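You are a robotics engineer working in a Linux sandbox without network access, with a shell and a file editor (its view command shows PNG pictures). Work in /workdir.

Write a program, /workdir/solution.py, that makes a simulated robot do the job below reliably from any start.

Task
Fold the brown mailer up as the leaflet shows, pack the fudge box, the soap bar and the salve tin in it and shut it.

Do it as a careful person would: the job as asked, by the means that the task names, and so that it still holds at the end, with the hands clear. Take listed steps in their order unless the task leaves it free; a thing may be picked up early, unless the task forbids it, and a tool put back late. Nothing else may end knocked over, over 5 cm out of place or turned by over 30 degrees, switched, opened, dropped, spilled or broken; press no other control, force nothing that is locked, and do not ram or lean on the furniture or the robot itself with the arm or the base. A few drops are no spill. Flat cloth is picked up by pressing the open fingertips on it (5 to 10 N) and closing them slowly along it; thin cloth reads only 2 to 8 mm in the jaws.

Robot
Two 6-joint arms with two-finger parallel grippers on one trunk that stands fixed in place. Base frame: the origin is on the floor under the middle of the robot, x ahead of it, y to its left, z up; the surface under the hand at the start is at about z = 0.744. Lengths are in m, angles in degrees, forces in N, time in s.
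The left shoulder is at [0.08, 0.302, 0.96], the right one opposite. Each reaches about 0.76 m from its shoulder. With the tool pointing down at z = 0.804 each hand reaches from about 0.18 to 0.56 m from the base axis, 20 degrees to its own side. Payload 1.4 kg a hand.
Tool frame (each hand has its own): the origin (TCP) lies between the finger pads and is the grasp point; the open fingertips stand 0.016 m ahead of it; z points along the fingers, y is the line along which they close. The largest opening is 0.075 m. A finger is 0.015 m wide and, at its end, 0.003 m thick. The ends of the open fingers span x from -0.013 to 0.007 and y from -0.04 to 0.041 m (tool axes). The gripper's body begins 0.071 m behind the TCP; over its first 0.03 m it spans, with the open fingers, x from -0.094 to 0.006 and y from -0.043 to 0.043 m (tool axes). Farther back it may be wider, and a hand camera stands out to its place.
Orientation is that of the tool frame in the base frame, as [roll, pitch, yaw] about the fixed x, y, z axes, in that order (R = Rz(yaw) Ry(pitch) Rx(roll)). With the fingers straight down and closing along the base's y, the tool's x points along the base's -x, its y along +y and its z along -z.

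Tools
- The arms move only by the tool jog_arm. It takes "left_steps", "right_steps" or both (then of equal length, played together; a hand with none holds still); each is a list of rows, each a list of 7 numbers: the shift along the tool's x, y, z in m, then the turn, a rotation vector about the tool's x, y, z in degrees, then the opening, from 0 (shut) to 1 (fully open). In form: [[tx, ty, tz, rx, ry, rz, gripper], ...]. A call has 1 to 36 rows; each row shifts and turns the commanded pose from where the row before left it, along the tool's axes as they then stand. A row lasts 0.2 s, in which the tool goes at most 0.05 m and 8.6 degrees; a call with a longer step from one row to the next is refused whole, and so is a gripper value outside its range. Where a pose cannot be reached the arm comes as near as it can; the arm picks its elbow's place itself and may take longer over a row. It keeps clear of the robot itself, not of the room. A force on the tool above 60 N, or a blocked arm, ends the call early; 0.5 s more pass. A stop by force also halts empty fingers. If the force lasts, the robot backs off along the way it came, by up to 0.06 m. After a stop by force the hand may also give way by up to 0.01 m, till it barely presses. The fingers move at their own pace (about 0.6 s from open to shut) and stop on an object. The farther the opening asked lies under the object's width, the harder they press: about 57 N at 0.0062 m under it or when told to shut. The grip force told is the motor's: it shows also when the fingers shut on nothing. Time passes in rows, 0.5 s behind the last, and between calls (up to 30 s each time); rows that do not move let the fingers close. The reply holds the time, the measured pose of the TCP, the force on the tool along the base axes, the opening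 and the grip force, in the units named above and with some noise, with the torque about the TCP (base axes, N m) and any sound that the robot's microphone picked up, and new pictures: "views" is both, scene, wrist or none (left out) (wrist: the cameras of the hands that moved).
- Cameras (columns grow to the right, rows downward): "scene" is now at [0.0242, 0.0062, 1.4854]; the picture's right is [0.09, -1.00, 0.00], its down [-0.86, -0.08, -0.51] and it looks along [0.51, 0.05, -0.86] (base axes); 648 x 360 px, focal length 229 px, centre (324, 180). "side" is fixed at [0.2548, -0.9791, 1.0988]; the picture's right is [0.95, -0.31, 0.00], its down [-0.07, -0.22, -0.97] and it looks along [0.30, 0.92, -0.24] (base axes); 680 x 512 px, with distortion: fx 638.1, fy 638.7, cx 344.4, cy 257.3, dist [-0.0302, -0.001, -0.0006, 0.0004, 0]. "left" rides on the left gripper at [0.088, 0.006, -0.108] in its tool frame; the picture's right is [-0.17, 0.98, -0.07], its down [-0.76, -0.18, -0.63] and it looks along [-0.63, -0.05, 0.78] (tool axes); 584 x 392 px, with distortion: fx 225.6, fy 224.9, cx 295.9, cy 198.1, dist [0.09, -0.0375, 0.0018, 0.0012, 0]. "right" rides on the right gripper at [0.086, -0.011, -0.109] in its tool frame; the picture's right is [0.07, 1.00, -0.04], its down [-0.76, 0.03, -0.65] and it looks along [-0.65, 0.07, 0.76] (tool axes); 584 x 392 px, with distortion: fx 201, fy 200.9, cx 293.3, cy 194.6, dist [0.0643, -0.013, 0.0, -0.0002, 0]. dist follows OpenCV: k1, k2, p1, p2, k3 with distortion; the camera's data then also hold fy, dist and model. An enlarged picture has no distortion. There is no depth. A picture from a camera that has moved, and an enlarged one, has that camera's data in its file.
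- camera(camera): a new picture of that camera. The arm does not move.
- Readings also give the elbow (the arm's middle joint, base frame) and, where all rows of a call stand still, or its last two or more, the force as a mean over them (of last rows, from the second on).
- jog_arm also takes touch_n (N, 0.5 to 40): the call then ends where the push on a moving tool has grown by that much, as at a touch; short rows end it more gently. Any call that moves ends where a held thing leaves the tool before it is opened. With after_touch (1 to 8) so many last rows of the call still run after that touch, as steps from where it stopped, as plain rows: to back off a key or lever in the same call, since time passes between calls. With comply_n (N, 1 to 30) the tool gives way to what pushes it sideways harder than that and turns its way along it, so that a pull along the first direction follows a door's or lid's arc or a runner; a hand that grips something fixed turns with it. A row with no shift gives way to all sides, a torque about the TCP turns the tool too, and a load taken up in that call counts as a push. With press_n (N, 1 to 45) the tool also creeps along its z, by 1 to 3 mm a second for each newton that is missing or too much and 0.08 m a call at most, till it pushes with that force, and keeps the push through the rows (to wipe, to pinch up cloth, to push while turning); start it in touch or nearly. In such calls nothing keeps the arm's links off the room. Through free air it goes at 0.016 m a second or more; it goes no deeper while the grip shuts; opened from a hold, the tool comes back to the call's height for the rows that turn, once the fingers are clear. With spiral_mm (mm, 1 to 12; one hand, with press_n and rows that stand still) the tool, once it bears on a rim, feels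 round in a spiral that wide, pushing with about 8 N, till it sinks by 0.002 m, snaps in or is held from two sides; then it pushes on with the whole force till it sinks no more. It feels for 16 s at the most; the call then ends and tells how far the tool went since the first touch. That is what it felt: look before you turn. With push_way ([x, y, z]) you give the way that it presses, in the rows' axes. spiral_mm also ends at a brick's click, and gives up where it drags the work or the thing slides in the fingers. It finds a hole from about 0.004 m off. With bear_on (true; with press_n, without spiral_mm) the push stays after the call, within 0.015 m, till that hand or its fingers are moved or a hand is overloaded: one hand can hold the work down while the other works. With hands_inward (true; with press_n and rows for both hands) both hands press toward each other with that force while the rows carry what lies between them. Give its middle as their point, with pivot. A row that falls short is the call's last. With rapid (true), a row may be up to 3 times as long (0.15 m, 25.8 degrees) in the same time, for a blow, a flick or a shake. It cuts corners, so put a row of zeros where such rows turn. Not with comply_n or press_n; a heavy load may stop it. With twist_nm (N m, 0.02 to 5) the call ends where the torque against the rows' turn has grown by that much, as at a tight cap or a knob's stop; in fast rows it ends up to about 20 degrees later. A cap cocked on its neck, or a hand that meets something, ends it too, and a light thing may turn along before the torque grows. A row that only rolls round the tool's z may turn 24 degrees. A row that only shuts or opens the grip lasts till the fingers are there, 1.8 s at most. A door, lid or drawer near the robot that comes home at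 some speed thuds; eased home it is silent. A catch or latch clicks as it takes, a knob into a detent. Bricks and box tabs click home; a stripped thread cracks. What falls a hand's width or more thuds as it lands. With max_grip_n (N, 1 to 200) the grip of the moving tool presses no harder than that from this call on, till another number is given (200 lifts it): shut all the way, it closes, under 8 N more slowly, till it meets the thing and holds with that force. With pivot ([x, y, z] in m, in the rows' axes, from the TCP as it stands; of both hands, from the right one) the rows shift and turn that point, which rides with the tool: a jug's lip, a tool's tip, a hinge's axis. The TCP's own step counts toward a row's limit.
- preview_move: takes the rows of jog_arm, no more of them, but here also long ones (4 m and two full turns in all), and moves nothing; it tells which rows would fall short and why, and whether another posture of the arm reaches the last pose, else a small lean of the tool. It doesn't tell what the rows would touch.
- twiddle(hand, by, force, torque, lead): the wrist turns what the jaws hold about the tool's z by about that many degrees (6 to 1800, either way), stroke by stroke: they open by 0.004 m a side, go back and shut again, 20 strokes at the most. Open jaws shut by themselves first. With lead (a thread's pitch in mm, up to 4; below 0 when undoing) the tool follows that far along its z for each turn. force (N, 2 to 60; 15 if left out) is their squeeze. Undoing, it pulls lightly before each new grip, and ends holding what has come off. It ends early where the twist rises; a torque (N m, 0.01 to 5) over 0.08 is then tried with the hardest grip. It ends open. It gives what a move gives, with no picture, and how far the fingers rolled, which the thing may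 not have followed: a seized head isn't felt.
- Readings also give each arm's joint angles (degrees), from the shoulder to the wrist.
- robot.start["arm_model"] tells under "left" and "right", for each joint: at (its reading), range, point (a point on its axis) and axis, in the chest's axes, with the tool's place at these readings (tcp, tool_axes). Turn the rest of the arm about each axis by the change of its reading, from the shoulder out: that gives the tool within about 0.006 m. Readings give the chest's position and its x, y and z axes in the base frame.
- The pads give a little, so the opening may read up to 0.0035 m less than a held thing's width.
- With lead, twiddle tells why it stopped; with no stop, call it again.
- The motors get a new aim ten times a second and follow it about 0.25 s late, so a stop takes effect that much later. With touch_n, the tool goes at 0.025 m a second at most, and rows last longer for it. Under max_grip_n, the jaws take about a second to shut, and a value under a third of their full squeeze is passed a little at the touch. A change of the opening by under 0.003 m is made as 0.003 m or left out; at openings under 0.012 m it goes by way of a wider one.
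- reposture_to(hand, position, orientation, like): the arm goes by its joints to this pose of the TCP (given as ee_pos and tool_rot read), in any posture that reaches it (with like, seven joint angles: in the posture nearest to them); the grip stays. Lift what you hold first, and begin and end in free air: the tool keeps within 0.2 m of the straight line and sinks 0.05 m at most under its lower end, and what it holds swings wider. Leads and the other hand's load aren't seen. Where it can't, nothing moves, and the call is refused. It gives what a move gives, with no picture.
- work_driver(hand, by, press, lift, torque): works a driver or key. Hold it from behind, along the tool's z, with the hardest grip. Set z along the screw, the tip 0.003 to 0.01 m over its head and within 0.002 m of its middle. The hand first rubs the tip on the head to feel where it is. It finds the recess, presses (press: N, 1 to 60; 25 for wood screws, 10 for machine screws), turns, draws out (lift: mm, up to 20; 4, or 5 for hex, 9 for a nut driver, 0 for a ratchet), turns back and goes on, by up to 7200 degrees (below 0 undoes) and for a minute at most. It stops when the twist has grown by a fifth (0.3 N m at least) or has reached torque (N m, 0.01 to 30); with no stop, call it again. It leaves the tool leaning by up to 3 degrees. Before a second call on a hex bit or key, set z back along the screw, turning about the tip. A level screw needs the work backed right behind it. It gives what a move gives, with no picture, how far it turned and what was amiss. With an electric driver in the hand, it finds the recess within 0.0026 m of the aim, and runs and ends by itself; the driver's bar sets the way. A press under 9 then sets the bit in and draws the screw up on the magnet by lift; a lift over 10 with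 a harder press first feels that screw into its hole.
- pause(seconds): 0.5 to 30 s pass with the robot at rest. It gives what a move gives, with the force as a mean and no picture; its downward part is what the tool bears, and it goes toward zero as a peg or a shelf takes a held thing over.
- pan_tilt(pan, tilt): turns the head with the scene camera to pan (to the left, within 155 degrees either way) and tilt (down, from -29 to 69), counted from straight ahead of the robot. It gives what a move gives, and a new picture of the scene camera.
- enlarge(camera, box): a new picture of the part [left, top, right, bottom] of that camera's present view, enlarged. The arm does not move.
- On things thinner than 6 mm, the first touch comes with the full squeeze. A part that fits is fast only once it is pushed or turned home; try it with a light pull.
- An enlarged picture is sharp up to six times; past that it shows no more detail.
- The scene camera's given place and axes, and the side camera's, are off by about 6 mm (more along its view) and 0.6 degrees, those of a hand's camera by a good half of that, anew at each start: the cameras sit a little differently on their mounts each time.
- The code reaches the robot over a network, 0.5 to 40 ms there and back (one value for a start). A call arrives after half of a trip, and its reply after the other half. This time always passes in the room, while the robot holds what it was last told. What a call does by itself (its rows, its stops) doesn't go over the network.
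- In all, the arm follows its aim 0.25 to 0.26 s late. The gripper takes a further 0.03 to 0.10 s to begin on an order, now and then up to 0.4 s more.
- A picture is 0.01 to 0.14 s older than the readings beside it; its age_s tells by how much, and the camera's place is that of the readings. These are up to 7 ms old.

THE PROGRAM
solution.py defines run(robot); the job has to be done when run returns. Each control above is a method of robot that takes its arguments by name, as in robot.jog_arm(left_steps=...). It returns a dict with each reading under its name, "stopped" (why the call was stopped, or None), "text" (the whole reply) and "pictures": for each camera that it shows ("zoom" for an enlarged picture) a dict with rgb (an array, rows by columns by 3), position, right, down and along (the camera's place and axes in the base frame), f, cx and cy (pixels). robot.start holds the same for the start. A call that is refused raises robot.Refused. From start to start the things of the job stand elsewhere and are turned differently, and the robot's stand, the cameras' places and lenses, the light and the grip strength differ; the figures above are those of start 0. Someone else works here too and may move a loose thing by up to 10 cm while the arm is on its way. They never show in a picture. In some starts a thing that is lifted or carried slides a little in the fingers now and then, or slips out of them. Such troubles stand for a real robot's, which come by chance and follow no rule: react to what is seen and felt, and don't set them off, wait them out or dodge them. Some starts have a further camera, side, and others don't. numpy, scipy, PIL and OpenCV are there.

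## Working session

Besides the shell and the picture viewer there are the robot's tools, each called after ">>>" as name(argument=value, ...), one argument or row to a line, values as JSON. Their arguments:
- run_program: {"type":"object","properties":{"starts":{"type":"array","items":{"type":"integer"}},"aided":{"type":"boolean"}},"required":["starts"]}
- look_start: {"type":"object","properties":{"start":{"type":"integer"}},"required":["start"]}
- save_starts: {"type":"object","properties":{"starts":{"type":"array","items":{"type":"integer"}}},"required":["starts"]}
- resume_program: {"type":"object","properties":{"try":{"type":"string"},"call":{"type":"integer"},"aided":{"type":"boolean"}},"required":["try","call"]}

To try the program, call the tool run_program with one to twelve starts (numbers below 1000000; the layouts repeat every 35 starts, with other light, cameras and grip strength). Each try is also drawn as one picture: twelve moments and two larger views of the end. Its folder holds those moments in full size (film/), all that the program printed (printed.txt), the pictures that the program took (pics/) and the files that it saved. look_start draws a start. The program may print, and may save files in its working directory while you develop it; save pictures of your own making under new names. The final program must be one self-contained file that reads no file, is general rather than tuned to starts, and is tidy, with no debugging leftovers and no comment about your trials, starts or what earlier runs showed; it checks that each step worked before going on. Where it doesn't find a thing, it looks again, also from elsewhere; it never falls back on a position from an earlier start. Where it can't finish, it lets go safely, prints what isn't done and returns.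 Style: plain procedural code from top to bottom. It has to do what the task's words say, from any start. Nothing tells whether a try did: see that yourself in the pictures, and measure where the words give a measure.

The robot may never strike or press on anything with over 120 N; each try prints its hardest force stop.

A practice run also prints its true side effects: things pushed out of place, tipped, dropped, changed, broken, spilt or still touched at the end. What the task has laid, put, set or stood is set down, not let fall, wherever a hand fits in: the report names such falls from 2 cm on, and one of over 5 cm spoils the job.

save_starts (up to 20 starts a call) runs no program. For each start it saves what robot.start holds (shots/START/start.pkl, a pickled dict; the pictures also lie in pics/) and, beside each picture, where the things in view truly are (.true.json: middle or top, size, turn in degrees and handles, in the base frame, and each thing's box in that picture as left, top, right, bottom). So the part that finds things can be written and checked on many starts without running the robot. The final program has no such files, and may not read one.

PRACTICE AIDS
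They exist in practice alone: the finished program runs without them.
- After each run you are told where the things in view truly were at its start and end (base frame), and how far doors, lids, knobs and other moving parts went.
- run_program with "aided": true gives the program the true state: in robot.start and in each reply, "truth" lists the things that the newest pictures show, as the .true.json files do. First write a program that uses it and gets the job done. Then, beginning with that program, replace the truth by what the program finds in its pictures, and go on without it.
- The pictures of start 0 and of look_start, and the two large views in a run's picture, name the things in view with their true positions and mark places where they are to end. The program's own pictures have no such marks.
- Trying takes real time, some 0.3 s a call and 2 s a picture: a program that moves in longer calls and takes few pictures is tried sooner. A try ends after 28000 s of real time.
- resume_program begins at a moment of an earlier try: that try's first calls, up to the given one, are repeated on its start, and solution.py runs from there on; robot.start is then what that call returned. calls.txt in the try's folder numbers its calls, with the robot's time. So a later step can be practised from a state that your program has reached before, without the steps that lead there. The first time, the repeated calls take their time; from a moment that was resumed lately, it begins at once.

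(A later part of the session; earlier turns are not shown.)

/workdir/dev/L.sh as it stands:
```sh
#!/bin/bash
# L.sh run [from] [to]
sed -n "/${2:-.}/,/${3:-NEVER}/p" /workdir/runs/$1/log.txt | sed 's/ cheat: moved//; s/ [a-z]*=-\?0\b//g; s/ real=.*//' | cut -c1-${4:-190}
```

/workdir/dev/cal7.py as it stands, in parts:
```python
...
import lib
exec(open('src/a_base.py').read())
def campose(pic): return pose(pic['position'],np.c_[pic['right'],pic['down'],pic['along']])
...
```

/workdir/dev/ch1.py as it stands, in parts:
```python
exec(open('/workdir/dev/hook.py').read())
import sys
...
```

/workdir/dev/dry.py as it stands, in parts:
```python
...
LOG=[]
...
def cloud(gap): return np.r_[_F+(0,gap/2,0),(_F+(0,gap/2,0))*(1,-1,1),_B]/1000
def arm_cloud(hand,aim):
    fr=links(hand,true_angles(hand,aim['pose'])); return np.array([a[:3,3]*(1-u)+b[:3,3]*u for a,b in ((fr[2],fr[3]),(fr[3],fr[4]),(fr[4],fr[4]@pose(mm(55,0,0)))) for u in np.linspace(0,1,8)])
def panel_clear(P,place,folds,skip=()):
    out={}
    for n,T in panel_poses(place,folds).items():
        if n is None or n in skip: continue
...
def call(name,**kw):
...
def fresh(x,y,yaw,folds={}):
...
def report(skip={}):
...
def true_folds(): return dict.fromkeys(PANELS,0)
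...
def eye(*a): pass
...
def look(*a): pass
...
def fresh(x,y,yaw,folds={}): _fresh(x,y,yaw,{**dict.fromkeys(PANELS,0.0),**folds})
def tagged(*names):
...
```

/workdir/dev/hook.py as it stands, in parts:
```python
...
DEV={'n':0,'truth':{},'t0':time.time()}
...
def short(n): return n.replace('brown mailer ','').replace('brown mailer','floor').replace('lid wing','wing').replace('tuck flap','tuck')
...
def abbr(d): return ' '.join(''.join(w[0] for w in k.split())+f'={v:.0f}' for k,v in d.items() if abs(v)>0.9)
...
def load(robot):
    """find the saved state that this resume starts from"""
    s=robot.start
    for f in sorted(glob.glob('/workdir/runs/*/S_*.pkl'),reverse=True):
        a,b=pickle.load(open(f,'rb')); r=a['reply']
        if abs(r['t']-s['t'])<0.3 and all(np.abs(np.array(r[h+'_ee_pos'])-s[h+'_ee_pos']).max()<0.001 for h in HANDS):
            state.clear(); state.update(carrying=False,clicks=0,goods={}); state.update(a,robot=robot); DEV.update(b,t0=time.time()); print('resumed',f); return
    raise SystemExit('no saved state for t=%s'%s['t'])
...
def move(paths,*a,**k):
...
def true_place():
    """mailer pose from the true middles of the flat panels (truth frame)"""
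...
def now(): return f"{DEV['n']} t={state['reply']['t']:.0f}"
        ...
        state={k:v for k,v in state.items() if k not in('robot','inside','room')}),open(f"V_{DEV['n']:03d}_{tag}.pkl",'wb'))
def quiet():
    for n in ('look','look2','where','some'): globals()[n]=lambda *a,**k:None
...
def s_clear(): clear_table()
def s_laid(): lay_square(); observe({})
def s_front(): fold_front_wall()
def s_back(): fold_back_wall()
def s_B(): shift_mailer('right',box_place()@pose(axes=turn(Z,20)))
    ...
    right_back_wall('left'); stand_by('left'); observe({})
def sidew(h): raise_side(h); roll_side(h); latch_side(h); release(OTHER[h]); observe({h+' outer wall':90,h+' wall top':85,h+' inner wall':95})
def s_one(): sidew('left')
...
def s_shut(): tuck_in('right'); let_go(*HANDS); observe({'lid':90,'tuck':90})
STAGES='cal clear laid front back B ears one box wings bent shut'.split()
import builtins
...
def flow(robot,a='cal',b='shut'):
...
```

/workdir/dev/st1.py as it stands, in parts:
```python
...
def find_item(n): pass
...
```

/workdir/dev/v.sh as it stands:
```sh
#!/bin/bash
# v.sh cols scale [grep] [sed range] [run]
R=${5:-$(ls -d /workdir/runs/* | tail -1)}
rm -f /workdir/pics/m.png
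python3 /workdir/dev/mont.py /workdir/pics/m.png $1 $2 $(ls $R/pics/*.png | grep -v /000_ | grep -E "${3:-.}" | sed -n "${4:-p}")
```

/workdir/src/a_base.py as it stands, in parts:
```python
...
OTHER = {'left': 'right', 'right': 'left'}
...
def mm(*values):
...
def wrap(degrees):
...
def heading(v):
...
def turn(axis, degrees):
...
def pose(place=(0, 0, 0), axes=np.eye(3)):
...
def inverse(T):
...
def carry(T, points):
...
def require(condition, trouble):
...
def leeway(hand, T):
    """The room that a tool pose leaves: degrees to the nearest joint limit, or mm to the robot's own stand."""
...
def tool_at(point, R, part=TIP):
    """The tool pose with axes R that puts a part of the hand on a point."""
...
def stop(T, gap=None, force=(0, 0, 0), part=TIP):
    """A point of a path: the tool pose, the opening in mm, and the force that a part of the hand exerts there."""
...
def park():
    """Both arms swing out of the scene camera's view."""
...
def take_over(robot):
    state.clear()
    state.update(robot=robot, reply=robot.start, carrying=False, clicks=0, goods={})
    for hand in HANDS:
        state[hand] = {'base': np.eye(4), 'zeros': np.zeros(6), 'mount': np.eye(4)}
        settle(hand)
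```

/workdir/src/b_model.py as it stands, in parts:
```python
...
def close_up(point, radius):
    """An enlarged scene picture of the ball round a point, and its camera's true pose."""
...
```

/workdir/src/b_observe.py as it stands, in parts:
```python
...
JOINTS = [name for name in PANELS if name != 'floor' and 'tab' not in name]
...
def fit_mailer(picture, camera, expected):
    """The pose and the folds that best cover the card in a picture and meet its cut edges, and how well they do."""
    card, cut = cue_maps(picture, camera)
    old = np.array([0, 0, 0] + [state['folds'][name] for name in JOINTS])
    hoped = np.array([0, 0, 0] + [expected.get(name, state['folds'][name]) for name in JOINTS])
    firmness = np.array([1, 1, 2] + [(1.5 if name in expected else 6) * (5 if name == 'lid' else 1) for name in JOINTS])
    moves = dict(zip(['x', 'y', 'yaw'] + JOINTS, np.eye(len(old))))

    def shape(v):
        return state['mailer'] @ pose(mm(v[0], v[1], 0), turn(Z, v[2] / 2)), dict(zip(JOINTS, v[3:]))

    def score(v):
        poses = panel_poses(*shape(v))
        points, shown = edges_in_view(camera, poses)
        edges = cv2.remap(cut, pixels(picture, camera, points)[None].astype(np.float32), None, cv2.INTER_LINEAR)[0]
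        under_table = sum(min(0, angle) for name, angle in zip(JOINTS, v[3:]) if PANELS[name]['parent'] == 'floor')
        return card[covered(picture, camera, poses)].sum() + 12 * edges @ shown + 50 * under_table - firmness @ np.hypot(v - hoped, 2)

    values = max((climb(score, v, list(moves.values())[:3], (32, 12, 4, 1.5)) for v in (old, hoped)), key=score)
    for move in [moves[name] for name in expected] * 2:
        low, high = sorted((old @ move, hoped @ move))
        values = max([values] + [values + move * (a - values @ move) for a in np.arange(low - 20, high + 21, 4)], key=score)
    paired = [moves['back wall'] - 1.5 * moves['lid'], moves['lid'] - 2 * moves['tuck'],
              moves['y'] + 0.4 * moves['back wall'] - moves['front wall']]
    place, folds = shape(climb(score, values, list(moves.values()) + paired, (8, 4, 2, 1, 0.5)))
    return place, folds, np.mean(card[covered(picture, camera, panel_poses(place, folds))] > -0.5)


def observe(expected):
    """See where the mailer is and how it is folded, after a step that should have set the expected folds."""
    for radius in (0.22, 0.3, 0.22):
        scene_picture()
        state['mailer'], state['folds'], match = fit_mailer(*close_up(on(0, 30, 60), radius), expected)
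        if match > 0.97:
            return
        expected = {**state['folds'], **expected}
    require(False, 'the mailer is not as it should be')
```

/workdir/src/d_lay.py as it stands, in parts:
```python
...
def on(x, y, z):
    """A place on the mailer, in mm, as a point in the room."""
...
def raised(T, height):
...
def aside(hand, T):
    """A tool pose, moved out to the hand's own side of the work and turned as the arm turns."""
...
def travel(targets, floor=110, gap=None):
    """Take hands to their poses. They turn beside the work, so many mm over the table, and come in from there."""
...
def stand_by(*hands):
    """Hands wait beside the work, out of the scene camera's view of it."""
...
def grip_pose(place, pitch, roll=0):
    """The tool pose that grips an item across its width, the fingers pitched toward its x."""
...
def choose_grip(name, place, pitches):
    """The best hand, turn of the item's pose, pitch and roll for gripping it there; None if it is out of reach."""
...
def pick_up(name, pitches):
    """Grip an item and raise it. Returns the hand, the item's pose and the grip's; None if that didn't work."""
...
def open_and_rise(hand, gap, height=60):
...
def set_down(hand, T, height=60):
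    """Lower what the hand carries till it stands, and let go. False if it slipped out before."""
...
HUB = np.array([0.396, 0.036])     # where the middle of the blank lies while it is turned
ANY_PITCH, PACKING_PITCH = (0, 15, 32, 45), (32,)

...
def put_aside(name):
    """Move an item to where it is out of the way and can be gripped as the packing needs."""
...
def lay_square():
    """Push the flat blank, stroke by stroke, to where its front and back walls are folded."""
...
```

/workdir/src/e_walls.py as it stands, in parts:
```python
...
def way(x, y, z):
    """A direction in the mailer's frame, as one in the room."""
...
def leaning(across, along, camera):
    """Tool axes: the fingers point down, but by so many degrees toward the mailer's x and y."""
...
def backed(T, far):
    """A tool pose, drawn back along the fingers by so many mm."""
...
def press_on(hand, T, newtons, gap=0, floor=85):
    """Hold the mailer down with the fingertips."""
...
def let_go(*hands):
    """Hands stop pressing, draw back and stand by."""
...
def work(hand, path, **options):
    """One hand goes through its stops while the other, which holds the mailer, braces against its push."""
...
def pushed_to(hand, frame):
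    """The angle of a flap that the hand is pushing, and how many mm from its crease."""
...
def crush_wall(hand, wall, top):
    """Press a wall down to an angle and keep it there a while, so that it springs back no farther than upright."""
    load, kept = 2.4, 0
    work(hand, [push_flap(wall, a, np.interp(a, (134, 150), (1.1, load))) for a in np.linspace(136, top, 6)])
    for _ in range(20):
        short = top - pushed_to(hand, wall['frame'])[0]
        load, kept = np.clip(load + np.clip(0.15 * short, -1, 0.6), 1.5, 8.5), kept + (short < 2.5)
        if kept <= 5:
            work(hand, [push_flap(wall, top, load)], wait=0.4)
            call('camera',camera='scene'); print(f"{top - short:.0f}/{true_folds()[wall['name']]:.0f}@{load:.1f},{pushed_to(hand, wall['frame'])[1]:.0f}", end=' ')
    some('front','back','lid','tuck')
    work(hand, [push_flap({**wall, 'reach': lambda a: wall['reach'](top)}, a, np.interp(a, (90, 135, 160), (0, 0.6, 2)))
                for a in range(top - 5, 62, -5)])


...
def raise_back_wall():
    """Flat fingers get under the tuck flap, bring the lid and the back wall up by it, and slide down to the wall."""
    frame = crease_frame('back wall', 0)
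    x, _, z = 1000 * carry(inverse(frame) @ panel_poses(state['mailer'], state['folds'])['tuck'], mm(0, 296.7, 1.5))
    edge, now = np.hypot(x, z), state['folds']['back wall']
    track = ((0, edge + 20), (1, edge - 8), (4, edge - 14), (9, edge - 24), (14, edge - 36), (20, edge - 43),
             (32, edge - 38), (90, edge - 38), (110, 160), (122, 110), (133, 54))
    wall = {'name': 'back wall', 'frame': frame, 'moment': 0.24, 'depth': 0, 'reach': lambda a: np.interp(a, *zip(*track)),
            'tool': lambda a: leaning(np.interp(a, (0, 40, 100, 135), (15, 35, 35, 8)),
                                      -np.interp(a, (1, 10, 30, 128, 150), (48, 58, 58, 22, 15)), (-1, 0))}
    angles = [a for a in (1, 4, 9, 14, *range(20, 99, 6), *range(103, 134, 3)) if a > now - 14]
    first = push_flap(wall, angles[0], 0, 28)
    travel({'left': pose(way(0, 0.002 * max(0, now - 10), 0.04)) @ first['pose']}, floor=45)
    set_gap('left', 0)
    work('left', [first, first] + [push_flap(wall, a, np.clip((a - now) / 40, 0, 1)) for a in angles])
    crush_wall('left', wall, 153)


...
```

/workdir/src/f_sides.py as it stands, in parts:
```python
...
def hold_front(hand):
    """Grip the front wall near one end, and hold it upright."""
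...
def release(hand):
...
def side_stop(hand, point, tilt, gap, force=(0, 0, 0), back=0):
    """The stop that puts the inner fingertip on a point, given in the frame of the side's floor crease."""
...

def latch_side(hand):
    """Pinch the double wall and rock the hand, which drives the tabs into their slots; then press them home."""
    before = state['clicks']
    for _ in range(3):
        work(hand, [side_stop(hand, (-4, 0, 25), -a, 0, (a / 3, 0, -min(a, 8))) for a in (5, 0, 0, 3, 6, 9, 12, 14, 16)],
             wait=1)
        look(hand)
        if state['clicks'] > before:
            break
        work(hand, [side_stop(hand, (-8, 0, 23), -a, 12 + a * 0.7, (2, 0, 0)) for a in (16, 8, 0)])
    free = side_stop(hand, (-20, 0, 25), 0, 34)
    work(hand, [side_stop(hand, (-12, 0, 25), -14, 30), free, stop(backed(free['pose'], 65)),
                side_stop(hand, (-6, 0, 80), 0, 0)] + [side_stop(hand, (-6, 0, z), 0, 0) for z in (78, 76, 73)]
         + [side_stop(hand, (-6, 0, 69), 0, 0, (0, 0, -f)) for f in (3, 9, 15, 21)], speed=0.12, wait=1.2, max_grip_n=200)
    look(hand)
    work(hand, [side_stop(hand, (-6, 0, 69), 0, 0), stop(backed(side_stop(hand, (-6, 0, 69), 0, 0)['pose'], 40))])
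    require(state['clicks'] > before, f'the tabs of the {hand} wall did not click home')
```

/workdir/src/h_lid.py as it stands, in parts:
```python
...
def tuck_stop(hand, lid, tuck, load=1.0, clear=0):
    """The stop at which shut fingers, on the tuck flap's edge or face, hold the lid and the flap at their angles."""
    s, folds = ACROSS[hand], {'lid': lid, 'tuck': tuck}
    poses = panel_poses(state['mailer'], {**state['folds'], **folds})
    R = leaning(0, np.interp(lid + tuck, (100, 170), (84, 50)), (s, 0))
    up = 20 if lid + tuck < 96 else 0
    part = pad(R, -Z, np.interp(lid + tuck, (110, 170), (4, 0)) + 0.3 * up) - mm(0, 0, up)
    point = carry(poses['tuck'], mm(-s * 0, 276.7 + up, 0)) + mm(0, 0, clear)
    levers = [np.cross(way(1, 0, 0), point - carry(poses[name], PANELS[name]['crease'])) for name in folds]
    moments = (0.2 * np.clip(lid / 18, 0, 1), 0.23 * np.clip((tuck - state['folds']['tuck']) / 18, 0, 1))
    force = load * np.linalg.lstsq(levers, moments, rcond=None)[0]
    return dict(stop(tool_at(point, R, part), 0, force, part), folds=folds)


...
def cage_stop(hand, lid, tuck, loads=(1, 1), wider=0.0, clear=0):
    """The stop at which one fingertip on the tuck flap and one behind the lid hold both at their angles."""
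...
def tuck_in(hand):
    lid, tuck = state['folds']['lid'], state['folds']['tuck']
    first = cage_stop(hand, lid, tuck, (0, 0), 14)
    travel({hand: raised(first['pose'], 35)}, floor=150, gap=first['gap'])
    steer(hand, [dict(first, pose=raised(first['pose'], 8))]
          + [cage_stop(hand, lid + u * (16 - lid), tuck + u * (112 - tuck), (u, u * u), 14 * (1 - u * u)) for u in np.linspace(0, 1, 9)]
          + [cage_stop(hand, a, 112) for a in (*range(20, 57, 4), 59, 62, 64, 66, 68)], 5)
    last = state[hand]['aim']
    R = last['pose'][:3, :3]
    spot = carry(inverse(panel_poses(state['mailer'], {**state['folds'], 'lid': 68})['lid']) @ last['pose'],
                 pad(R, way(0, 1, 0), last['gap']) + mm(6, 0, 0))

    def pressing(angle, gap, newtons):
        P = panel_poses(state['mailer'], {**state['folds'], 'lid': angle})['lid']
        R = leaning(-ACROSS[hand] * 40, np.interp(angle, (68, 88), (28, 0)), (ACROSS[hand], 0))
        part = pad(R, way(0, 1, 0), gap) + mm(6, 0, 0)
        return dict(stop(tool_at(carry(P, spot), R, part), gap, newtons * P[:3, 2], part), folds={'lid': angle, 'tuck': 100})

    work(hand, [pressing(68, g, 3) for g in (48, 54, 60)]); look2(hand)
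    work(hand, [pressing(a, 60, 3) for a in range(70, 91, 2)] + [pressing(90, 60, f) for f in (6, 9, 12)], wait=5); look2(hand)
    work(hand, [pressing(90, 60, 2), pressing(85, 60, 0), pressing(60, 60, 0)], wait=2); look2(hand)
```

```bash
cd /workdir && cat > dev/p1.py <<'E'
exec(open('/workdir/dev/dry.py').read())
BOX={**{n:90 for n in JOINTS if 'wing' not in n},'lid':0,'tuck':20}
def clear(h,T,gap):
    a=stop(T,gap); c=cloud(gap); P=carry(T,c); A=arm_cloud(h,a)
    pc=panel_clear(P,state['mailer'],state['folds'],['floor']+[n for n in PANELS if 'tab' in n or 'ear' in n]); pa={k:v-40 for k,v in panel_clear(A,state['mailer'],state['folds']).items()}
    m=min(pc,key=pc.get); n=min(pa,key=pa.get)
    return f"lw {leeway(h,T):.0f} hand {m} {pc[m]:.0f} arm {n} {pa[n]:.0f}"
fresh(0.41,0,-90,BOX)
h='right'
for x,roll in ((-57,-14),(57,14),(0,0),(15,0),(-15,0)):
  for pitch in (28,32,36):
    place=state['mailer']@pose(mm(x,0,23+abs(roll)*0.37),turn(Y,-roll)@turn(Z,90)); print(x,roll,pitch,clear(h,grip_pose(place,pitch),51))
for bx,byaw in ((0.41,-90),(0.41,-70),(0.41,-110),(0.36,-90),(0.48,-90)):
 fresh(bx,0,byaw,BOX)
 for pitch in (15,32):
  for lean,y in ((0,0),(12,8),(20,12)):
    place=state['mailer']@pose(mm(53,y,23+lean*0.45),turn(X,lean)@turn(Z,180)); print('tin',bx,byaw,pitch,lean,clear(h,grip_pose(place,pitch),58))
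E
python3 dev/p1.py
```

```text
-57 -14 28 lw 71 hand left inner wall 0 arm tuck 13
-57 -14 32 lw 71 hand left wall top 0 arm tuck 27
-57 -14 36 lw 70 hand left wall top 0 arm tuck 40
57 14 28 lw 60 hand right inner wall 0 arm tuck 13
57 14 32 lw 57 hand right wall top 0 arm tuck 25
57 14 36 lw 54 hand right wall top 0 arm tuck 38
0 0 28 lw 69 hand lid 2 arm tuck 13
0 0 32 lw 66 hand lid 8 arm tuck 26
0 0 36 lw 63 hand front wall 8 arm tuck 39
15 0 28 lw 69 hand lid 2 arm tuck 12
15 0 32 lw 66 hand lid 8 arm tuck 25
15 0 36 lw 63 hand front wall 8 arm tuck 38
-15 0 28 lw 67 hand lid 2 arm tuck 14
-15 0 32 lw 65 hand lid 8 arm tuck 27
-15 0 36 lw 62 hand front wall 8 arm tuck 40
tin 0.41 -90 15 0 lw 54 hand lid 2 arm tuck -36
tin 0.41 -90 15 12 lw 64 hand front wall 3 arm tuck -11
tin 0.41 -90 15 20 lw 63 hand front wall 0 arm tuck 9
tin 0.41 -90 32 0 lw 60 hand right wall top 0 arm tuck -36
tin 0.41 -90 32 12 lw 59 hand right wall top 0 arm tuck -12
tin 0.41 -90 32 20 lw 53 hand front wall 0 arm tuck 8
tin 0.41 -70 15 0 lw 42 hand lid 1 arm tuck -40
tin 0.41 -70 15 12 lw 42 hand front wall 3 arm tuck -19
tin 0.41 -70 15 20 lw 42 hand front wall 0 arm tuck 0
tin 0.41 -70 32 0 lw 36 hand right wall top 0 arm lid -23
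tin 0.41 -70 32 12 lw 36 hand right wall top 0 arm tuck -10
tin 0.41 -70 32 20 lw 36 hand front wall 0 arm tuck 5
tin 0.41 -110 15 0 lw 61 hand lid 1 arm tuck -23
tin 0.41 -110 15 12 lw 68 hand front wall 3 arm tuck 4
tin 0.41 -110 15 20 lw 64 hand front wall 0 arm tuck 24
tin 0.41 -110 32 0 lw 57 hand right wall top 0 arm tuck -25
tin 0.41 -110 32 12 lw 51 hand right wall top 0 arm tuck 1
tin 0.41 -110 32 20 lw 47 hand front wall 0 arm tuck 21
tin 0.36 -90 15 0 lw 61 hand lid 2 arm tuck -34
tin 0.36 -90 15 12 lw 59 hand front wall 3 arm tuck -8
tin 0.36 -90 15 20 lw 53 hand front wall 0 arm tuck 12
tin 0.36 -90 32 0 lw 56 hand right wall top 0 arm tuck -35
tin 0.36 -90 32 12 lw 47 hand right wall top 0 arm tuck -10
tin 0.36 -90 32 20 lw 41 hand front wall 0 arm tuck 10
tin 0.48 -90 15 0 lw 41 hand lid 1 arm tuck -38
tin 0.48 -90 15 12 lw 59 hand front wall 3 arm tuck -13
tin 0.48 -90 15 20 lw 59 hand front wall 0 arm tuck 6
tin 0.48 -90 32 0 lw 56 hand right wall top 0 arm tuck -34
tin 0.48 -90 32 12 lw 56 hand right wall top 0 arm tuck -13
tin 0.48 -90 32 20 lw 55 hand front wall 0 arm tuck 6
```

```bash
cd /workdir && python3 - <<'E'
s=open('src/b_observe.py').read()
s=s.replace("""    old = np.array([0, 0, 0] + [state['folds'][name] for name in JOINTS])
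    hoped = np.array([0, 0, 0] + [expected.get(name, state['folds'][name]) for name in JOINTS])
    firmness = np.array([1, 1, 2] + [(1.5 if name in expected else 6) * (5 if name == 'lid' else 1) for name in JOINTS])
    moves = dict(zip(['x', 'y', 'yaw'] + JOINTS, np.eye(len(old))))
""","""    old = np.array([0, 0, 0] + [state['folds'][name] for name in JOINTS])
    hoped = np.array([0, 0, 0] + [expected.get(name, state['folds'][name]) for name in JOINTS])
    firmness = np.array([1, 1, 2] + [(1.5 if name in expected else 6) * (5 if name == 'lid' else 1) for name in JOINTS])
    moves = {name: move for name, move in zip(['x', 'y', 'yaw'] + JOINTS, np.eye(len(old))) if name not in state['locked']}
""").replace("for move in [moves[name] for name in expected] * 2:","for move in [move for name, move in moves.items() if name in expected] * 2:")
s=s.replace("[moves['back wall'] - 1.5 * moves['lid'],","[moves['back wall'] - 1.5 * moves['lid'] + 0.5 * moves['tuck'],")
s=s.replace("match > 0.97","match > 0.93")
open('src/b_observe.py','w').write(s)
s=open('src/a_base.py').read()
s=s.replace("clicks=0, goods={})","clicks=0, goods={}, locked=[])")
open('src/a_base.py','w').write(s)
s=open('src/e_walls.py').read()
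s=s.replace("""            call('camera',camera='scene'); print(f"{top - short:.0f}/{true_folds()[wall['name']]:.0f}@{load:.1f},{pushed_to(hand, wall['frame'])[1]:.0f}", end=' ')
""","").replace("crush_wall('left', wall, 153)","crush_wall('left', wall, 155)")
open('src/e_walls.py','w').write(s)
s=open('src/f_sides.py').read()
a=s.index("    free = side_stop(hand, (-20, 0, 25), 0, 34)")
s=s[:a]+'''    free, top = side_stop(hand, (-20, 0, 25), 0, 34), tool_at(on(s * 90.3, -3, 68.5), leaning(0, 25, (s, 0)))
    work(hand, [side_stop(hand, (-12, 0, 25), -14, 30), free, stop(backed(free['pose'], 70)), stop(backed(top, 25), 0)]
         + [stop(raised(top, up)) for up in (9, 6, 3)] + [stop(top, force=-f * Z) for f in (3, 9, 15, 21)],
         speed=0.12, spin=70, wait=1.2, max_grip_n=200)
    look(hand)
    work(hand, [stop(top), stop(backed(top, 40))])
    require(state['clicks'] > before, f'the tabs of the {hand} wall did not click home')
'''
s=s.replace("    before = state['clicks']\n","    s, before = ACROSS[hand], state['clicks']\n")
open('src/f_sides.py','w').write(s)
s=open('src/h_lid.py').read()
s=s.replace("(112 - tuck)","(115 - tuck)").replace("cage_stop(hand, a, 112)","cage_stop(hand, a, 115)").replace("mm(-s * 0, 276.7","mm(0, 276.7")
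open('src/h_lid.py','w').write(s)
E
cat > src/g_pack.py <<'E'


# ---------------------------------------------------------------- packing

def inside_box(x):
    """The tool pose that stands an item on the box's floor, so many mm from the middle, its length toward the lid."""
    return grip_pose(state['mailer'] @ pose(mm(x, 0, 0) + (CARD + TALL) * Z, turn(Z, 90)), PACKING_PITCH[0])


def over_box(x):
    return pose(way(0, -0.025, 0.08)) @ inside_box(x)


def leave_box(hand, x):
    move({hand: [stop(over_box(x))]})
    stand_by(hand)


def put_in(name, x):
    """Bring an item into the box. False if it wasn't gripped, or slipped out on the way."""
    taken = pick_up(name, PACKING_PITCH)
    if taken is None:
        return False
    hand = taken[0]
    if fly(hand, raised(aside(hand, over_box(x)), -45)):
        observe({})
        path = [aside(hand, over_box(x)), over_box(x)] + [raised(inside_box(x), up) for up in (78, 74, 70, 55, 40, 26)]
        if move({hand: [stop(T) for T in path]}):
            look(hand)
            set_down(hand, inside_box(x))
            call('camera', camera=hand)
            leave_box(hand, x)
            return True
    open_and_rise(hand, 50)
    return False


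def make_room(hand, x, width):
    """Shut fingers go down between the two packed items and open, which parts them by the width."""
    T = raised(inside_box(x), 1)
    travel({hand: over_box(x)}, floor=80, gap=0)
    move({hand: [stop(raised(T, up)) for up in (60, 30, 22, 14, 7, 0)] + [stop(T, gap) for gap in np.linspace(0, width - 7, 10)]},
         wait=0.6)
    look(hand)
    open_and_rise(hand, width - 20)
    call('camera', camera=hand)
    leave_box(hand, x)
E
python3 - <<'E'
s=open('/workdir/dev/hook.py').read()
a=s.index('def observe(expected):'); b=s.index('def quiet():')
s=s[:a]+'''_observe=observe; _fm=fit_mailer
def fit_mailer(pic,cam,e):
    DEV['view']=(pic,cam); r=_fm(pic,cam,e); DEV['match']=r[2]; return r
def observe(expected):
    import inspect
    tag=inspect.stack()[1].function; prior=(state['mailer'].copy(),dict(state['folds']))
    try: _observe(expected)
    finally:
        d=inverse(prior[0])@state['mailer']; f=state['folds']; pic,cam=DEV.pop('view'); M,tf,seen=state['mailer'],f,[]
        line=f"{tag} {now()} moved {d[0,3]*1000:.0f},{d[1,3]*1000:.0f},{heading(d[:,0]):.1f} "+abbr({k:v for k,v in f.items() if k in expected or abs(v-prior[1][k])>3})+(f" match {DEV['match']:.2f}" if DEV['match']<0.985 else '')
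        if DEV['truth']:
            T=true_place(); seen=[short(t['name']) for t in DEV['last']['truth']]
            M=DEV.setdefault('world',state['mailer']@inverse(T))@T; M[2,3]=state['table']; e=inverse(M)@state['mailer']; tf={**f,**true_folds()}
            line+=f" | err {e[0,3]*1000:.1f},{e[1,3]*1000:.1f},{heading(e[:,0]):.1f} true "+' '.join(''.join(w[0] for w in k.split())+f'={tf[k]:.0f}' for k in f if k in seen and abs(f[k]-tf[k])>3)
        print(line)
        pickle.dump(dict(tag=tag,pic=pic,cam=cam,prior=prior,expected=expected,mailer=M,folds=tf,seen=seen,truth=DEV['truth'],world=DEV.get('world'),
            state={k:v for k,v in state.items() if k not in('robot','inside','room','scene')}),open(f"V_{DEV['n']:03d}_{tag}.pkl",'wb'))
def goods():
    if not DEV['truth']: return
    T=true_place()
    print('   goods',[(n.split()[0],np.round(carry(inverse(T),t['centre'])*1000).astype(int).tolist(),round(wrap(t['yaw']-heading(T[:,0]))),t['tilt']) for n,t in DEV['truth'].items() if n in GOODS])
def s_packed():
    W=lambda n:1000*state['goods'][n]['size'][1]
    for name,x in (('fudge box',-32),('soap bar',32),('salve tin',0)):
        for _ in range(4):
            find_item(name); ch=choose_grip(name,state['goods'][name]['pose'],PACKING_PITCH)
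            if ch is None: put_aside(name); continue
            if name=='salve tin':
                observe({}); x=(W('fudge box')-W('soap bar'))/2; make_room(ch[0],x,min(W(name)+16,161-W('fudge box')-W('soap bar'))); goods(); park()
            if put_in(name,x): break
        observe({}); close_up(on(0,0,30),0.11); goods()
'''+s[b:]
s=s.replace("one box wings","one box packed wings").replace("state.update(carrying=False,clicks=0,goods={}); state.update(a","state.update(carrying=False,clicks=0,goods={},locked=[]); state.update(a")
s=s.replace("release(OTHER[h]); observe({h+' outer wall':90,h+' wall top':85,h+' inner wall':95})","release(OTHER[h]); L=[n for n in JOINTS if h in n and 'wing' not in n]; state['locked']+=L; state['folds'].update(dict.fromkeys(L,90.)); observe({})")
s=s.replace("def s_laid(): lay_square(); observe({})","def s_laid():\n    lay_square()\n    if DEV['truth']: DEV['world']=state['mailer']@inverse(true_place())")
open('/workdir/dev/hook.py','w').write(s)
E
cat > dev/p2.py <<'E'
exec(open('/workdir/dev/dry.py').read())
BOX={**{n:90 for n in JOINTS if 'wing' not in n},'lid':0,'tuck':22}
tagged('put_in','make_room','latch_side')
for h,x in (('right',-32),('right',32),('left',0)):
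    fresh(0.41,0,-90,BOX); pick_up=lambda *a:(h,); state[h]['aim']['gap']=48; put_in('',x); make_room(h,0,68); report()
fresh(0.41,0,-90,BOX); hold_front('left'); travel({'right':side_stop('right',(-5,0,23),-10,0)['pose']},gap=10); LOG.clear(); require=lambda *a:0; latch_side('right'); del LOG[:96]; report()
E
python3 dev/p2.py; grep -n "" runs/100_start14/calls.txt | sed -n 343,348p | cut -c1-150; cat > solution.py <<'E'
exec(open('/workdir/dev/hook.py').read())
def run(robot):
    flow(robot,'packed')
E
```

```text
put_in right 41 leeway 40 [12, 15, 135, 10, 116, 50] hands 151 table 38 {'lid': 8, 'tuck': 1, 'left front ear': 7, 'left outer wall': 9, 'left wall top': 4, 'left inner wall': 2, 'left wing': 9}
make_room right 39 leeway 44 [12, 6, 131, 20, 114, 46] hands 185 table 41 {'lid': 8, 'tuck': 8}
put_in right 37 leeway 38 [12, 14, 137, 6, 113, 43] hands 219 table 38 {'lid': 8, 'tuck': 1, 'right front ear': 7, 'right outer wall': 9, 'right wall top': 4, 'right inner wall': 2, 'right wing': 9}
make_room right 39 leeway 42 [11, 6, 133, 18, 113, 42] hands 185 table 41 {'lid': 8, 'tuck': 8}
put_in left 38 leeway 39 [12, 14, 136, 8, 114, 46] hands 185 table 38 {'lid': 8, 'tuck': 1}
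make_room left 39 leeway 44 [12, 6, 131, 20, 114, 46] hands 185 table 41 {'lid': 8, 'tuck': 8}
latch_side left 50 leeway 51 [31, 33, 124, 28, 74, -53] hands 7 table 70 {'front wall': 0, 'left wall top': 9, 'left inner wall': 9, 'ARM tuck': 11}
latch_side right 38 leeway 46 [39, 13, 124, 17, 109, 35] hands 2 table 55 {'front wall': 10, 'lid': 11, 'right front ear': 0, 'right back ear': 0, 'right outer wall': 0, 'right wall top': 0, 'right inner wall': 0, 'right wing': 11}
343:343 506.4 s camera
344:344 506.5 s enlarge
345:345 507.5 s pause
346:346 509.1 s jog_arm
347:347 511.4 s jog_arm
348:348 513.3 s jog_arm
```

```bash
cd /workdir && python3 - <<'E'
s=open('src/f_sides.py').read()
a=s.index("    free, top = side_stop(hand, (-20, 0, 25), 0, 34)")
s=s[:a]+'''    free = side_stop(hand, (-20, 0, 25), 0, 34)
    work(hand, [side_stop(hand, (-12, 0, 25), -14, 30), free, stop(backed(free['pose'], 85))], max_grip_n=200)
    require(state['clicks'] > before, f'the tabs of the {hand} wall did not click home')


def seat_side(hand):
    """Press on the inner edge of the double wall's top, so that its tabs sit deep."""
    press_on(hand, tool_at(on(ACROSS[hand] * 90, -3, 68.5), leaning(0, 25, (ACROSS[hand], 0))), 22, floor=35)
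    call('pause', seconds=1)
    look(hand)
    let_go(hand)
'''
s=s.replace("    s, before = ACROSS[hand], state['clicks']\n","    before = state['clicks']\n").replace("into their slots; then press them home.","into their slots.")
open('src/f_sides.py','w').write(s)
s=open('src/d_lay.py').read()
s=s.replace("(0, 15, 32, 45), (32,)","(0, 15, 32, 45), (35,)")
open('src/d_lay.py','w').write(s)
s=open('dev/hook.py').read()
s=s.replace("state['folds'].update(dict.fromkeys(L,90.)); observe({})","state['folds'].update(dict.fromkeys(L,90.)); observe({}); seat_side(h); observe({})").replace("-32),('soap bar',32)","-31),('soap bar',31)")
open('dev/hook.py','w').write(s)
E
sed -i 's/pose(mm(x, 0, 0) + /pose(mm(x, -1, 0) + /' src/g_pack.py
sed -i '$d' dev/p2.py; echo "fresh(0.41,0,-90,BOX); seat_side('right'); report()" >> dev/p2.py; python3 dev/p2.py
```

```text
put_in right 41 leeway 38 [14, 15, 137, 7, 119, 50] hands 150 table 30 {'front wall': 8, 'tuck': 7, 'left front ear': 6, 'left outer wall': 9, 'left wall top': 4, 'left inner wall': 2}
make_room right 39 leeway 41 [13, 5, 134, 17, 117, 46] hands 184 table 33 {'front wall': 10}
put_in right 37 leeway 36 [13, 13, 139, 2, 116, 43] hands 219 table 30 {'front wall': 8, 'tuck': 7, 'right front ear': 6, 'right outer wall': 9, 'right wall top': 4, 'right inner wall': 2}
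make_room right 39 leeway 40 [13, 4, 135, 15, 115, 43] hands 184 table 33 {'front wall': 10}
put_in left 38 leeway 37 [13, 14, 138, 5, 117, 47] hands 184 table 30 {'front wall': 8, 'tuck': 7}
make_room left 39 leeway 41 [13, 5, 134, 17, 117, 46] hands 184 table 33 {'front wall': 10}
None right 30 leeway 37 [-10, 8, 112, 51, 72, -7] hands 233 table 105 {'right wall top': 11}
```

>>> resume_program(
  try="100_start14",
  call=345,
  aided=true,
)

```text
start 14: the program ran to its end; ended at 717 s after 186 calls; force stops 0; side effects: none; picture: runs/106_start14/film.png
truly, at the start (base frame, m): brown mailer middle [0.372, 0.011, 0.747], turned -43.0 degrees; fudge box middle [0.382, 0.267, 0.756], turned -124.0 degrees; brown mailer inside top [0.374, 0.013, 0.748], turned -43.0 degrees; soap bar middle [0.337, 0.542, 0.755], turned 157.0 degrees; salve tin middle [0.351, -0.257, 0.755], turned -55.0 degrees; brown mailer front wall middle [0.31, -0.056, 0.747], turned to 0.0 degrees (shut 90.0, open 0.0); brown mailer left lid wing middle [0.414, 0.219, 0.747], turned to 0.0 degrees (shut 90.0, open 0.0); brown mailer left front ear middle [0.222, 0.027, 0.747], turned to -0.0 degrees (shut 90.0, open 0.0); brown mailer left back ear middle [0.344, 0.159, 0.747], turned to 0.0 degrees (shut 90.0, open 0.0); brown mailer right front ear middle [0.399, -0.138, 0.747], turned to -0.0 degrees (shut 90.0, open 0.0); brown mailer left inner wall middle [0.224, 0.148, 0.747], turned to 0.0 degrees (shut 90.0, open 0.0); brown mailer left outer wall middle [0.276, 0.1, 0.747], turned to -0.0 degrees (shut 90.0, open 0.0); brown mailer left wall top middle [0.25, 0.124, 0.747], turned to -0.0 degrees (shut 90.0, open 0.0); brown mailer right outer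 wall middle [0.468, -0.079, 0.747], turned to -0.0 degrees (shut 90.0, open 0.0); brown mailer lid middle [0.495, 0.143, 0.747], turned to -0.0 degrees (shut 90.0, open 0.0); brown mailer back wall middle [0.434, 0.078, 0.747], turned to -0.0 degrees (shut 90.0, open 0.0)
truly, at the end (base frame, m): brown mailer middle [0.406, 0.005, 0.747], turned -86.0 degrees; fudge box middle [0.398, 0.054, 0.759], turned 180.0 degrees; brown mailer inside top [0.41, 0.006, 0.748], turned -86.0 degrees; soap bar middle [0.414, -0.059, 0.758], turned -176.0 degrees; brown mailer left wall top middle [0.399, 0.1, 0.812], turned to 84.7 degrees (shut 90.0, open 0.0); brown mailer left lid wing middle [0.399, 0.091, 0.832], turned to 92.5 degrees (shut 90.0, open 0.0); brown mailer left outer wall middle [0.399, 0.104, 0.78], turned to 89.6 degrees (shut 90.0, open 0.0); brown mailer left inner wall middle [0.399, 0.097, 0.781], turned to 94.6 degrees (shut 90.0, open 0.0); brown mailer right wall top middle [0.413, -0.089, 0.813], turned to 82.1 degrees (shut 90.0, open 0.0); brown mailer right lid wing middle [0.411, -0.08, 0.832], turned to 93.9 degrees (shut 90.0, open 0.0); brown mailer right outer wall middle [0.413, -0.093, 0.78], turned to 89.6 degrees (shut 90.0, open 0.0); brown mailer right inner wall middle [0.413, -0.086, 0.781], turned to 97.2 degrees (shut 90.0, open 0.0); brown mailer tuck flap middle [0.352, 0.001, 0.876], turned to 65.0 degrees (shut 90.0, open 0.0); brown mailer lid middle [0.421, 0.007, 0.85], turned to 47.9 degrees (shut 90.0, open 0.0); brown mailer front wall middle [0.347, 0.001, 0.779], turned to 90.6 degrees (shut 90.0, open 0.0); brown mailer back wall middle [0.464, 0.01, 0.78], turned to 90.6 degrees (shut 90.0, open 0.0)
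truly, parts that move: brown mailer front wall turns from 90 (shut) to 0 (open) degrees: 0 at the start, 0 to 160.7 on the way, 90.6 at the end; brown mailer left lid wing turns from 90 (shut) to 0 (open) degrees: 0 at the start, 0 to 160.8 on the way, 92.5 at the end; brown mailer left front ear turns from 90 (shut) to 0 (open) degrees: -0 at the start, -76.6 to 146.5 on the way, 89.5 at the end; brown mailer left back ear turns from 90 (shut) to 0 (open) degrees: 0 at the start, -41.6 to 149.6 on the way, 89.6 at the end; brown mailer right front ear turns from 90 (shut) to 0 (open) degrees: -0 at the start, -76.6 to 148.9 on the way, 89.5 at the end; brown mailer left inner wall turns from 90 (shut) to 0 (open) degrees: 0 at the start, 0 to 133.4 on the way, 94.6 at the end; brown mailer left outer wall turns from 90 (shut) to 0 (open) degrees: -0 at the start, -0 to 90.5 on the way, 89.6 at the end; brown mailer left wall top turns from 90 (shut) to 0 (open) degrees: -0 at the start, -0 to 86.1 on the way, 84.7 at the end
```

```bash
cd /workdir && dev/L.sh 106_start14 . NEVER 170 | grep -v "^     " | sed 's/ q \[.*//; s/  */ /g' | head -90
```

```text
resumed /workdir/runs/100_start14/S_box.pkl
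348 t=511 see fudge box ('fudge box', array([455., 438.]), 57, array([87., 40.]), 0.5)
349 t=514 see fudge box ('fudge box', array([457., 441.]), 57, array([90., 42.]), 0.7)
352 t=519 pick fudge box ('left', 38.3)
put_in 355 t=520 moved -1,1,0.0 | err -1.4,1.1,0.0 true 
357 left at [-34.4 -3. 29.3] err [-3.4 -6.5 -6.6] F [ 2. 1.7 -0.3] gap 38.3
362 t=528 set True [399. 31.]
s_packed 367 t=531 moved 1,1,0.0 | err -1.2,0.3,0.3 true 
 goods [('fudge', [-34, -7, 14], -90, 0), ('soap', [-543, -63, 10], -113, 0), ('salve', [374, -51, 10], 34, 0)]
373 t=533 see soap bar ('soap bar', array([342., 536.]), 158, array([71., 46.]), 0.3)
374 t=537 see soap bar ('soap bar', array([342., 541.]), 158, array([72., 46.]), 0.1)
377 t=541 pick soap bar ('left', 46.4)
put_in 380 t=544 moved 0,0,0.0 | err -1.2,0.3,0.3 true 
382 left at [28.1 -0.2 33.1] err [-2.9 -3.8 -2.9] F [ 0.9 -0.3 -0.6] gap 46.4
387 t=552 set True [400. -32.]
s_packed 392 t=555 moved 0,0,0.0 | err -1.2,0.3,0.3 true 
 goods [('fudge', [-34, -7, 14], -90, 0), ('soap', [30, -2, 13], -90, 0), ('salve', [374, -51, 10], 34, 0)]
398 t=557 see salve tin ('salve tin', array([ 357., -376.]), 2, array([51., 51.]), 1.0)
s_packed 400 t=557 moved 0,0,0.3 | err -0.2,0.8,-89.8 true 
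403 right at [-2.1 4.3 9.2] err [ 2. 0.7 -1.7] F [-0.4 0.5 -1. ] gap 59.7
 goods [('fudge', [-49, -5, 13], -95, 0), ('soap', [66, 4, 12], -91, 0), ('salve', [385, -45, 9], 35, 0)]
413 t=576 see salve tin ('salve tin', array([ 358., -379.]), 51, array([52., 52.]), 2.9)
416 t=580 pick salve tin ('right', 49.6)
put_in 419 t=583 moved -9,0,-1.2 rbe=94 | err 0.0,-0.8,0.3 true 
421 right at [-2.8 3. 32.5] err [ 1.2 -0.6 -3.4] F [ 0.6 -0.6 0. ] gap 49.6
426 t=592 set True [399. 12.]
s_packed 431 t=594 moved -13,11,-2.0 | err -0.4,-0.9,0.3 true 
 goods [('fudge', [-49, -5, 13], -95, 0), ('soap', [66, 3, 12], -91, 0), ('salve', [-1, -3, 12], -25, 0)]
SAVED packed at call 435 t=596
slide 441 t=605 moved -4,3,1.2 fw=90 | err -1.1,-0.8,0.7 true 
444 right at [104.5 16.5 120.4] err [-3.5 -5.3 -1.2] F [-3.3 -3.7 -0.4] gap 53.9
448 right at [ 72. 21.8 126. ] err [-4.8 -1.5 0.7] F [-1.6 -0.2 0.8] gap 49.0
452 right at [ 51.7 46.3 124.5] err [ 0.2 0.4 -0.3] F [-1.7 2.3 -1. ] gap 16.5
s_wings 462 t=630 moved 1,-2,-1.0 t=16 rbe=99 rw=94 | err -1.5,-1.0,0.3 true 
slide 469 t=637 moved 0,-1,-0.8 fw=90 | err -0.6,-1.3,-0.1 true 
472 left at [-104.7 17.1 122.7] err [ 3.3 -6. 0.7] F [ 2.3 -4.4 -0.3] gap 54.5
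476 left at [-74. 21.4 126.6] err [ 2.8 -3.2 0.8] F [ 3.3 -4.7 1. ] gap 48.7
480 left at [-54.3 46. 124.3] err [-2.8 -1.2 -0.7] F [ 1.9 2.3 -0.7] gap 16.2
s_wings 490 t=660 moved -2,-2,1.3 lw=93 | err -1.2,-1.1,0.2 true 
SAVED wings at call 492 t=662
497 right at [ -2.9 13.6 158.6] err [-2.9 2.5 -4.5] F [ 0.2 0.8 -3. ] gap 0.0
s_bent 504 t=683 moved 0,-0,0.3 t=68 | err -1.2,-1.6,0.4 true 
SAVED bent at call 506 t=684
513 right at [ 10.8 -14.4 85.3] err [ 0.8 -6.2 -7.9] F [ 1.1 -2.7 -0.5] gap 60.6
518 right at [ 12. -14.6 80.2] err [ 2. -1.2 13.5] F [ -5.3 3.7 -22.5] gap 60.0
522 right at [ 9.5 -7.7 98.6] err [-0.5 -3.8 -3.5] F [ 0.3 -0.3 -0.2] gap 60.3
s_shut 529 t=715 moved -3,9,3.8 l=90 t=82 | err -2.0,0.2,0.1 true l=48 t=65
SAVED shut at call 531 t=716
```

```bash
cd /workdir && ls runs/106_start14/pics/*.png | sed 's#.*/##' | tr '\n' ' '
```

```text
390_scene.png 391_zoom.png 392_left.png 397_scene.png 398_zoom.png 399_scene.png 401_zoom.png 402_side.png 403_scene.png 406_left.png 409_scene.png 410_zoom.png 411_scene.png 412_zoom.png 413_scene.png 415_scene.png 416_zoom.png 417_left.png 422_scene.png 423_zoom.png 424_scene.png 426_zoom.png 427_side.png 428_scene.png 431_left.png 434_scene.png 435_zoom.png 436_scene.png 437_zoom.png 438_scene.png 440_scene.png 441_zoom.png 442_scene.png 443_zoom.png 444_scene.png 447_zoom.png 448_side.png 449_scene.png 451_right.png 454_scene.png 456_right.png 461_scene.png 462_zoom.png 463_scene.png 465_zoom.png 466_side.png 467_scene.png 470_right.png 473_scene.png 474_zoom.png 475_scene.png 476_zoom.png 477_scene.png 483_scene.png 484_zoom.png 485_scene.png 488_zoom.png 489_side.png 490_scene.png 492_zoom.png 493_side.png 494_scene.png 496_zoom.png 497_side.png 498_scene.png 504_scene.png 505_zoom.png 506_scene.png 511_scene.png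 512_zoom.png 513_scene.png 516_zoom.png 517_side.png 518_scene.png 520_zoom.png 521_side.png 522_scene.png 524_zoom.png 525_side.png 526_scene.png 532_scene.png 533_zoom.png 534_scene.png 541_zoom.png 542_side.png 543_scene.png 546_scene.png 547_zoom.png 548_scene.png 557_zoom.png 558_side.png 559_scene.png 562_zoom.png 563_side.png 564_scene.png 566_zoom.png 567_side.png 568_scene.png 571_scene.png 572_zoom.png 573_scene.png 
```

```bash
cd /workdir && dev/v.sh 3 0.85 "406_l|437_z|451_r|466_s|470_r|476_z|563_s|567_s|572_z"
```

```text
(no output)
```

View /workdir/pics/m.png

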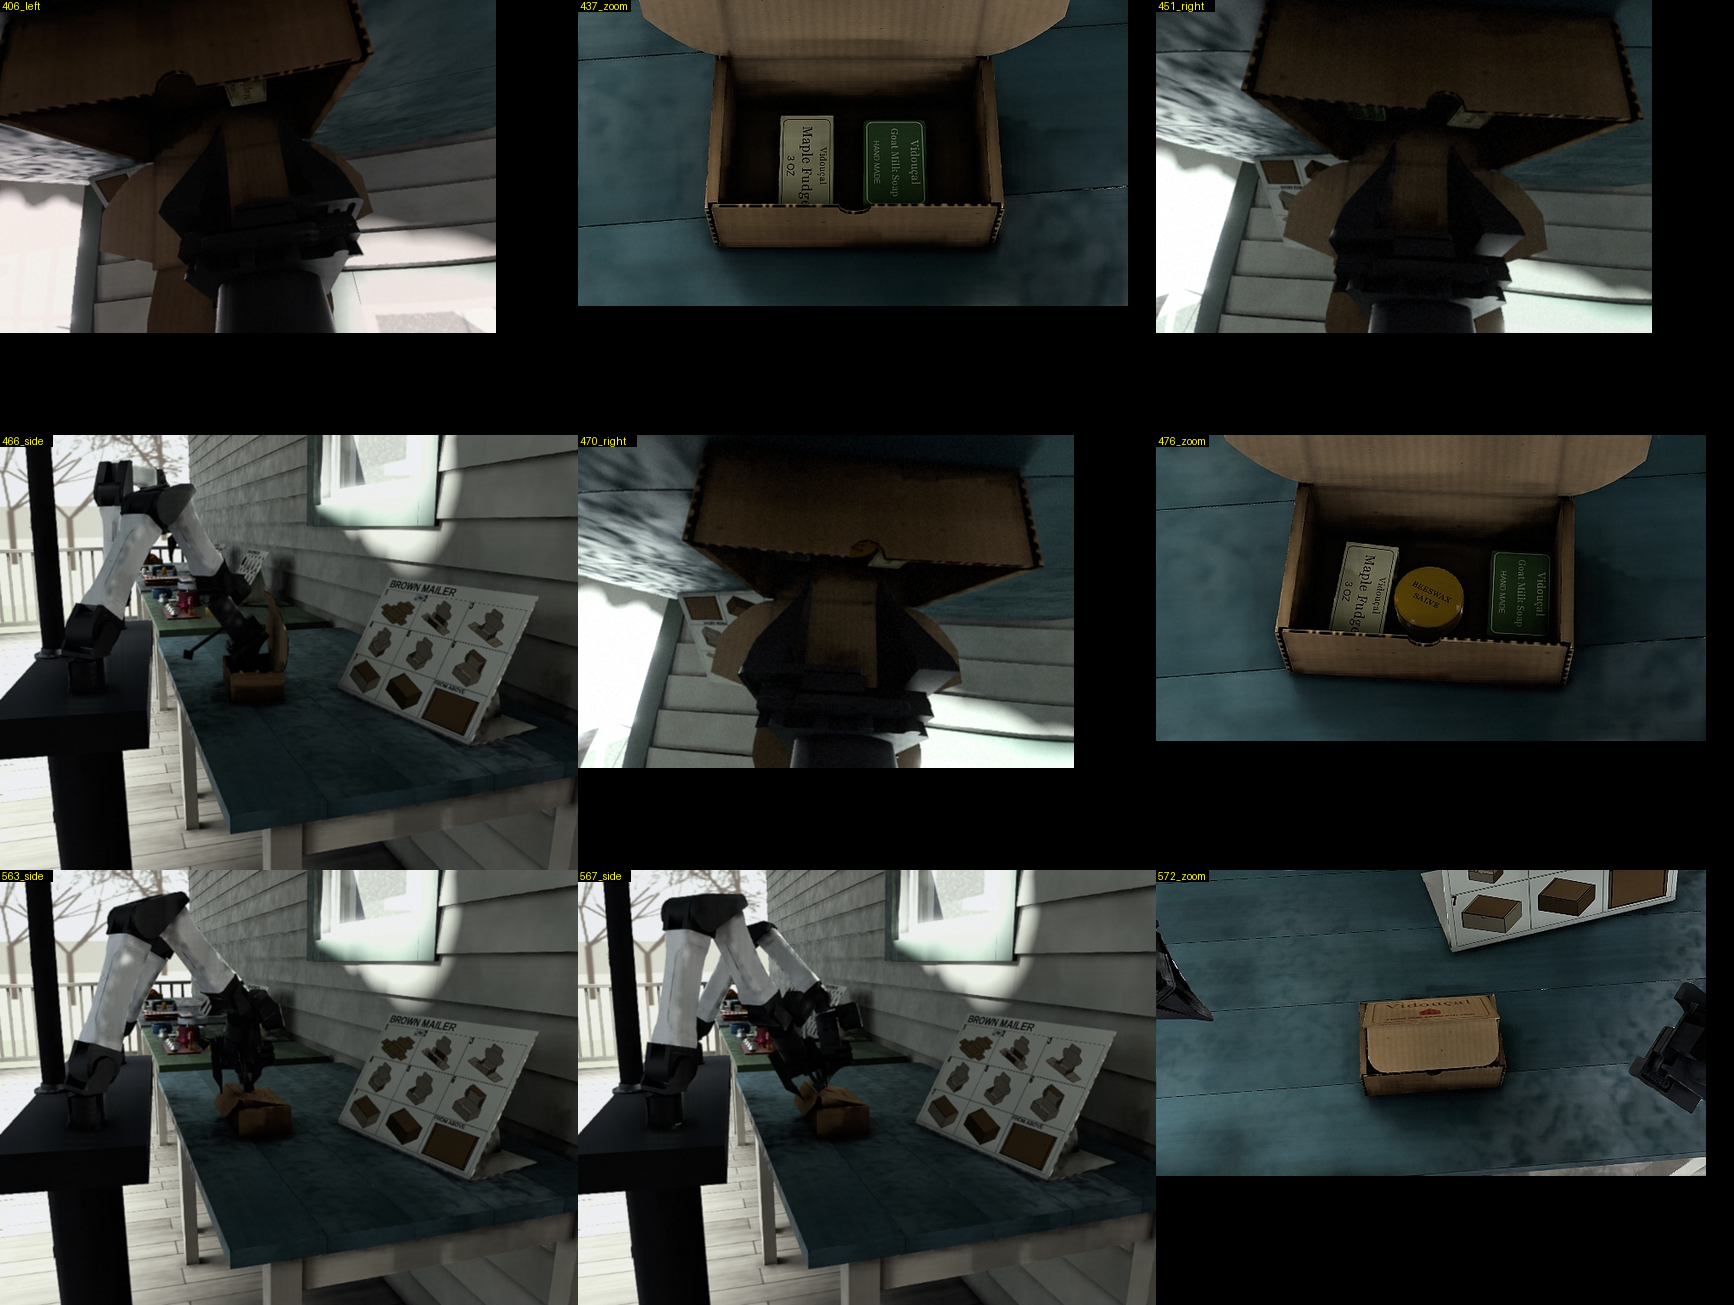

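```bash
cd /workdir && dev/v.sh 3 0.8 "557_z|562_z|566_z"
```

```text
(no output)
```

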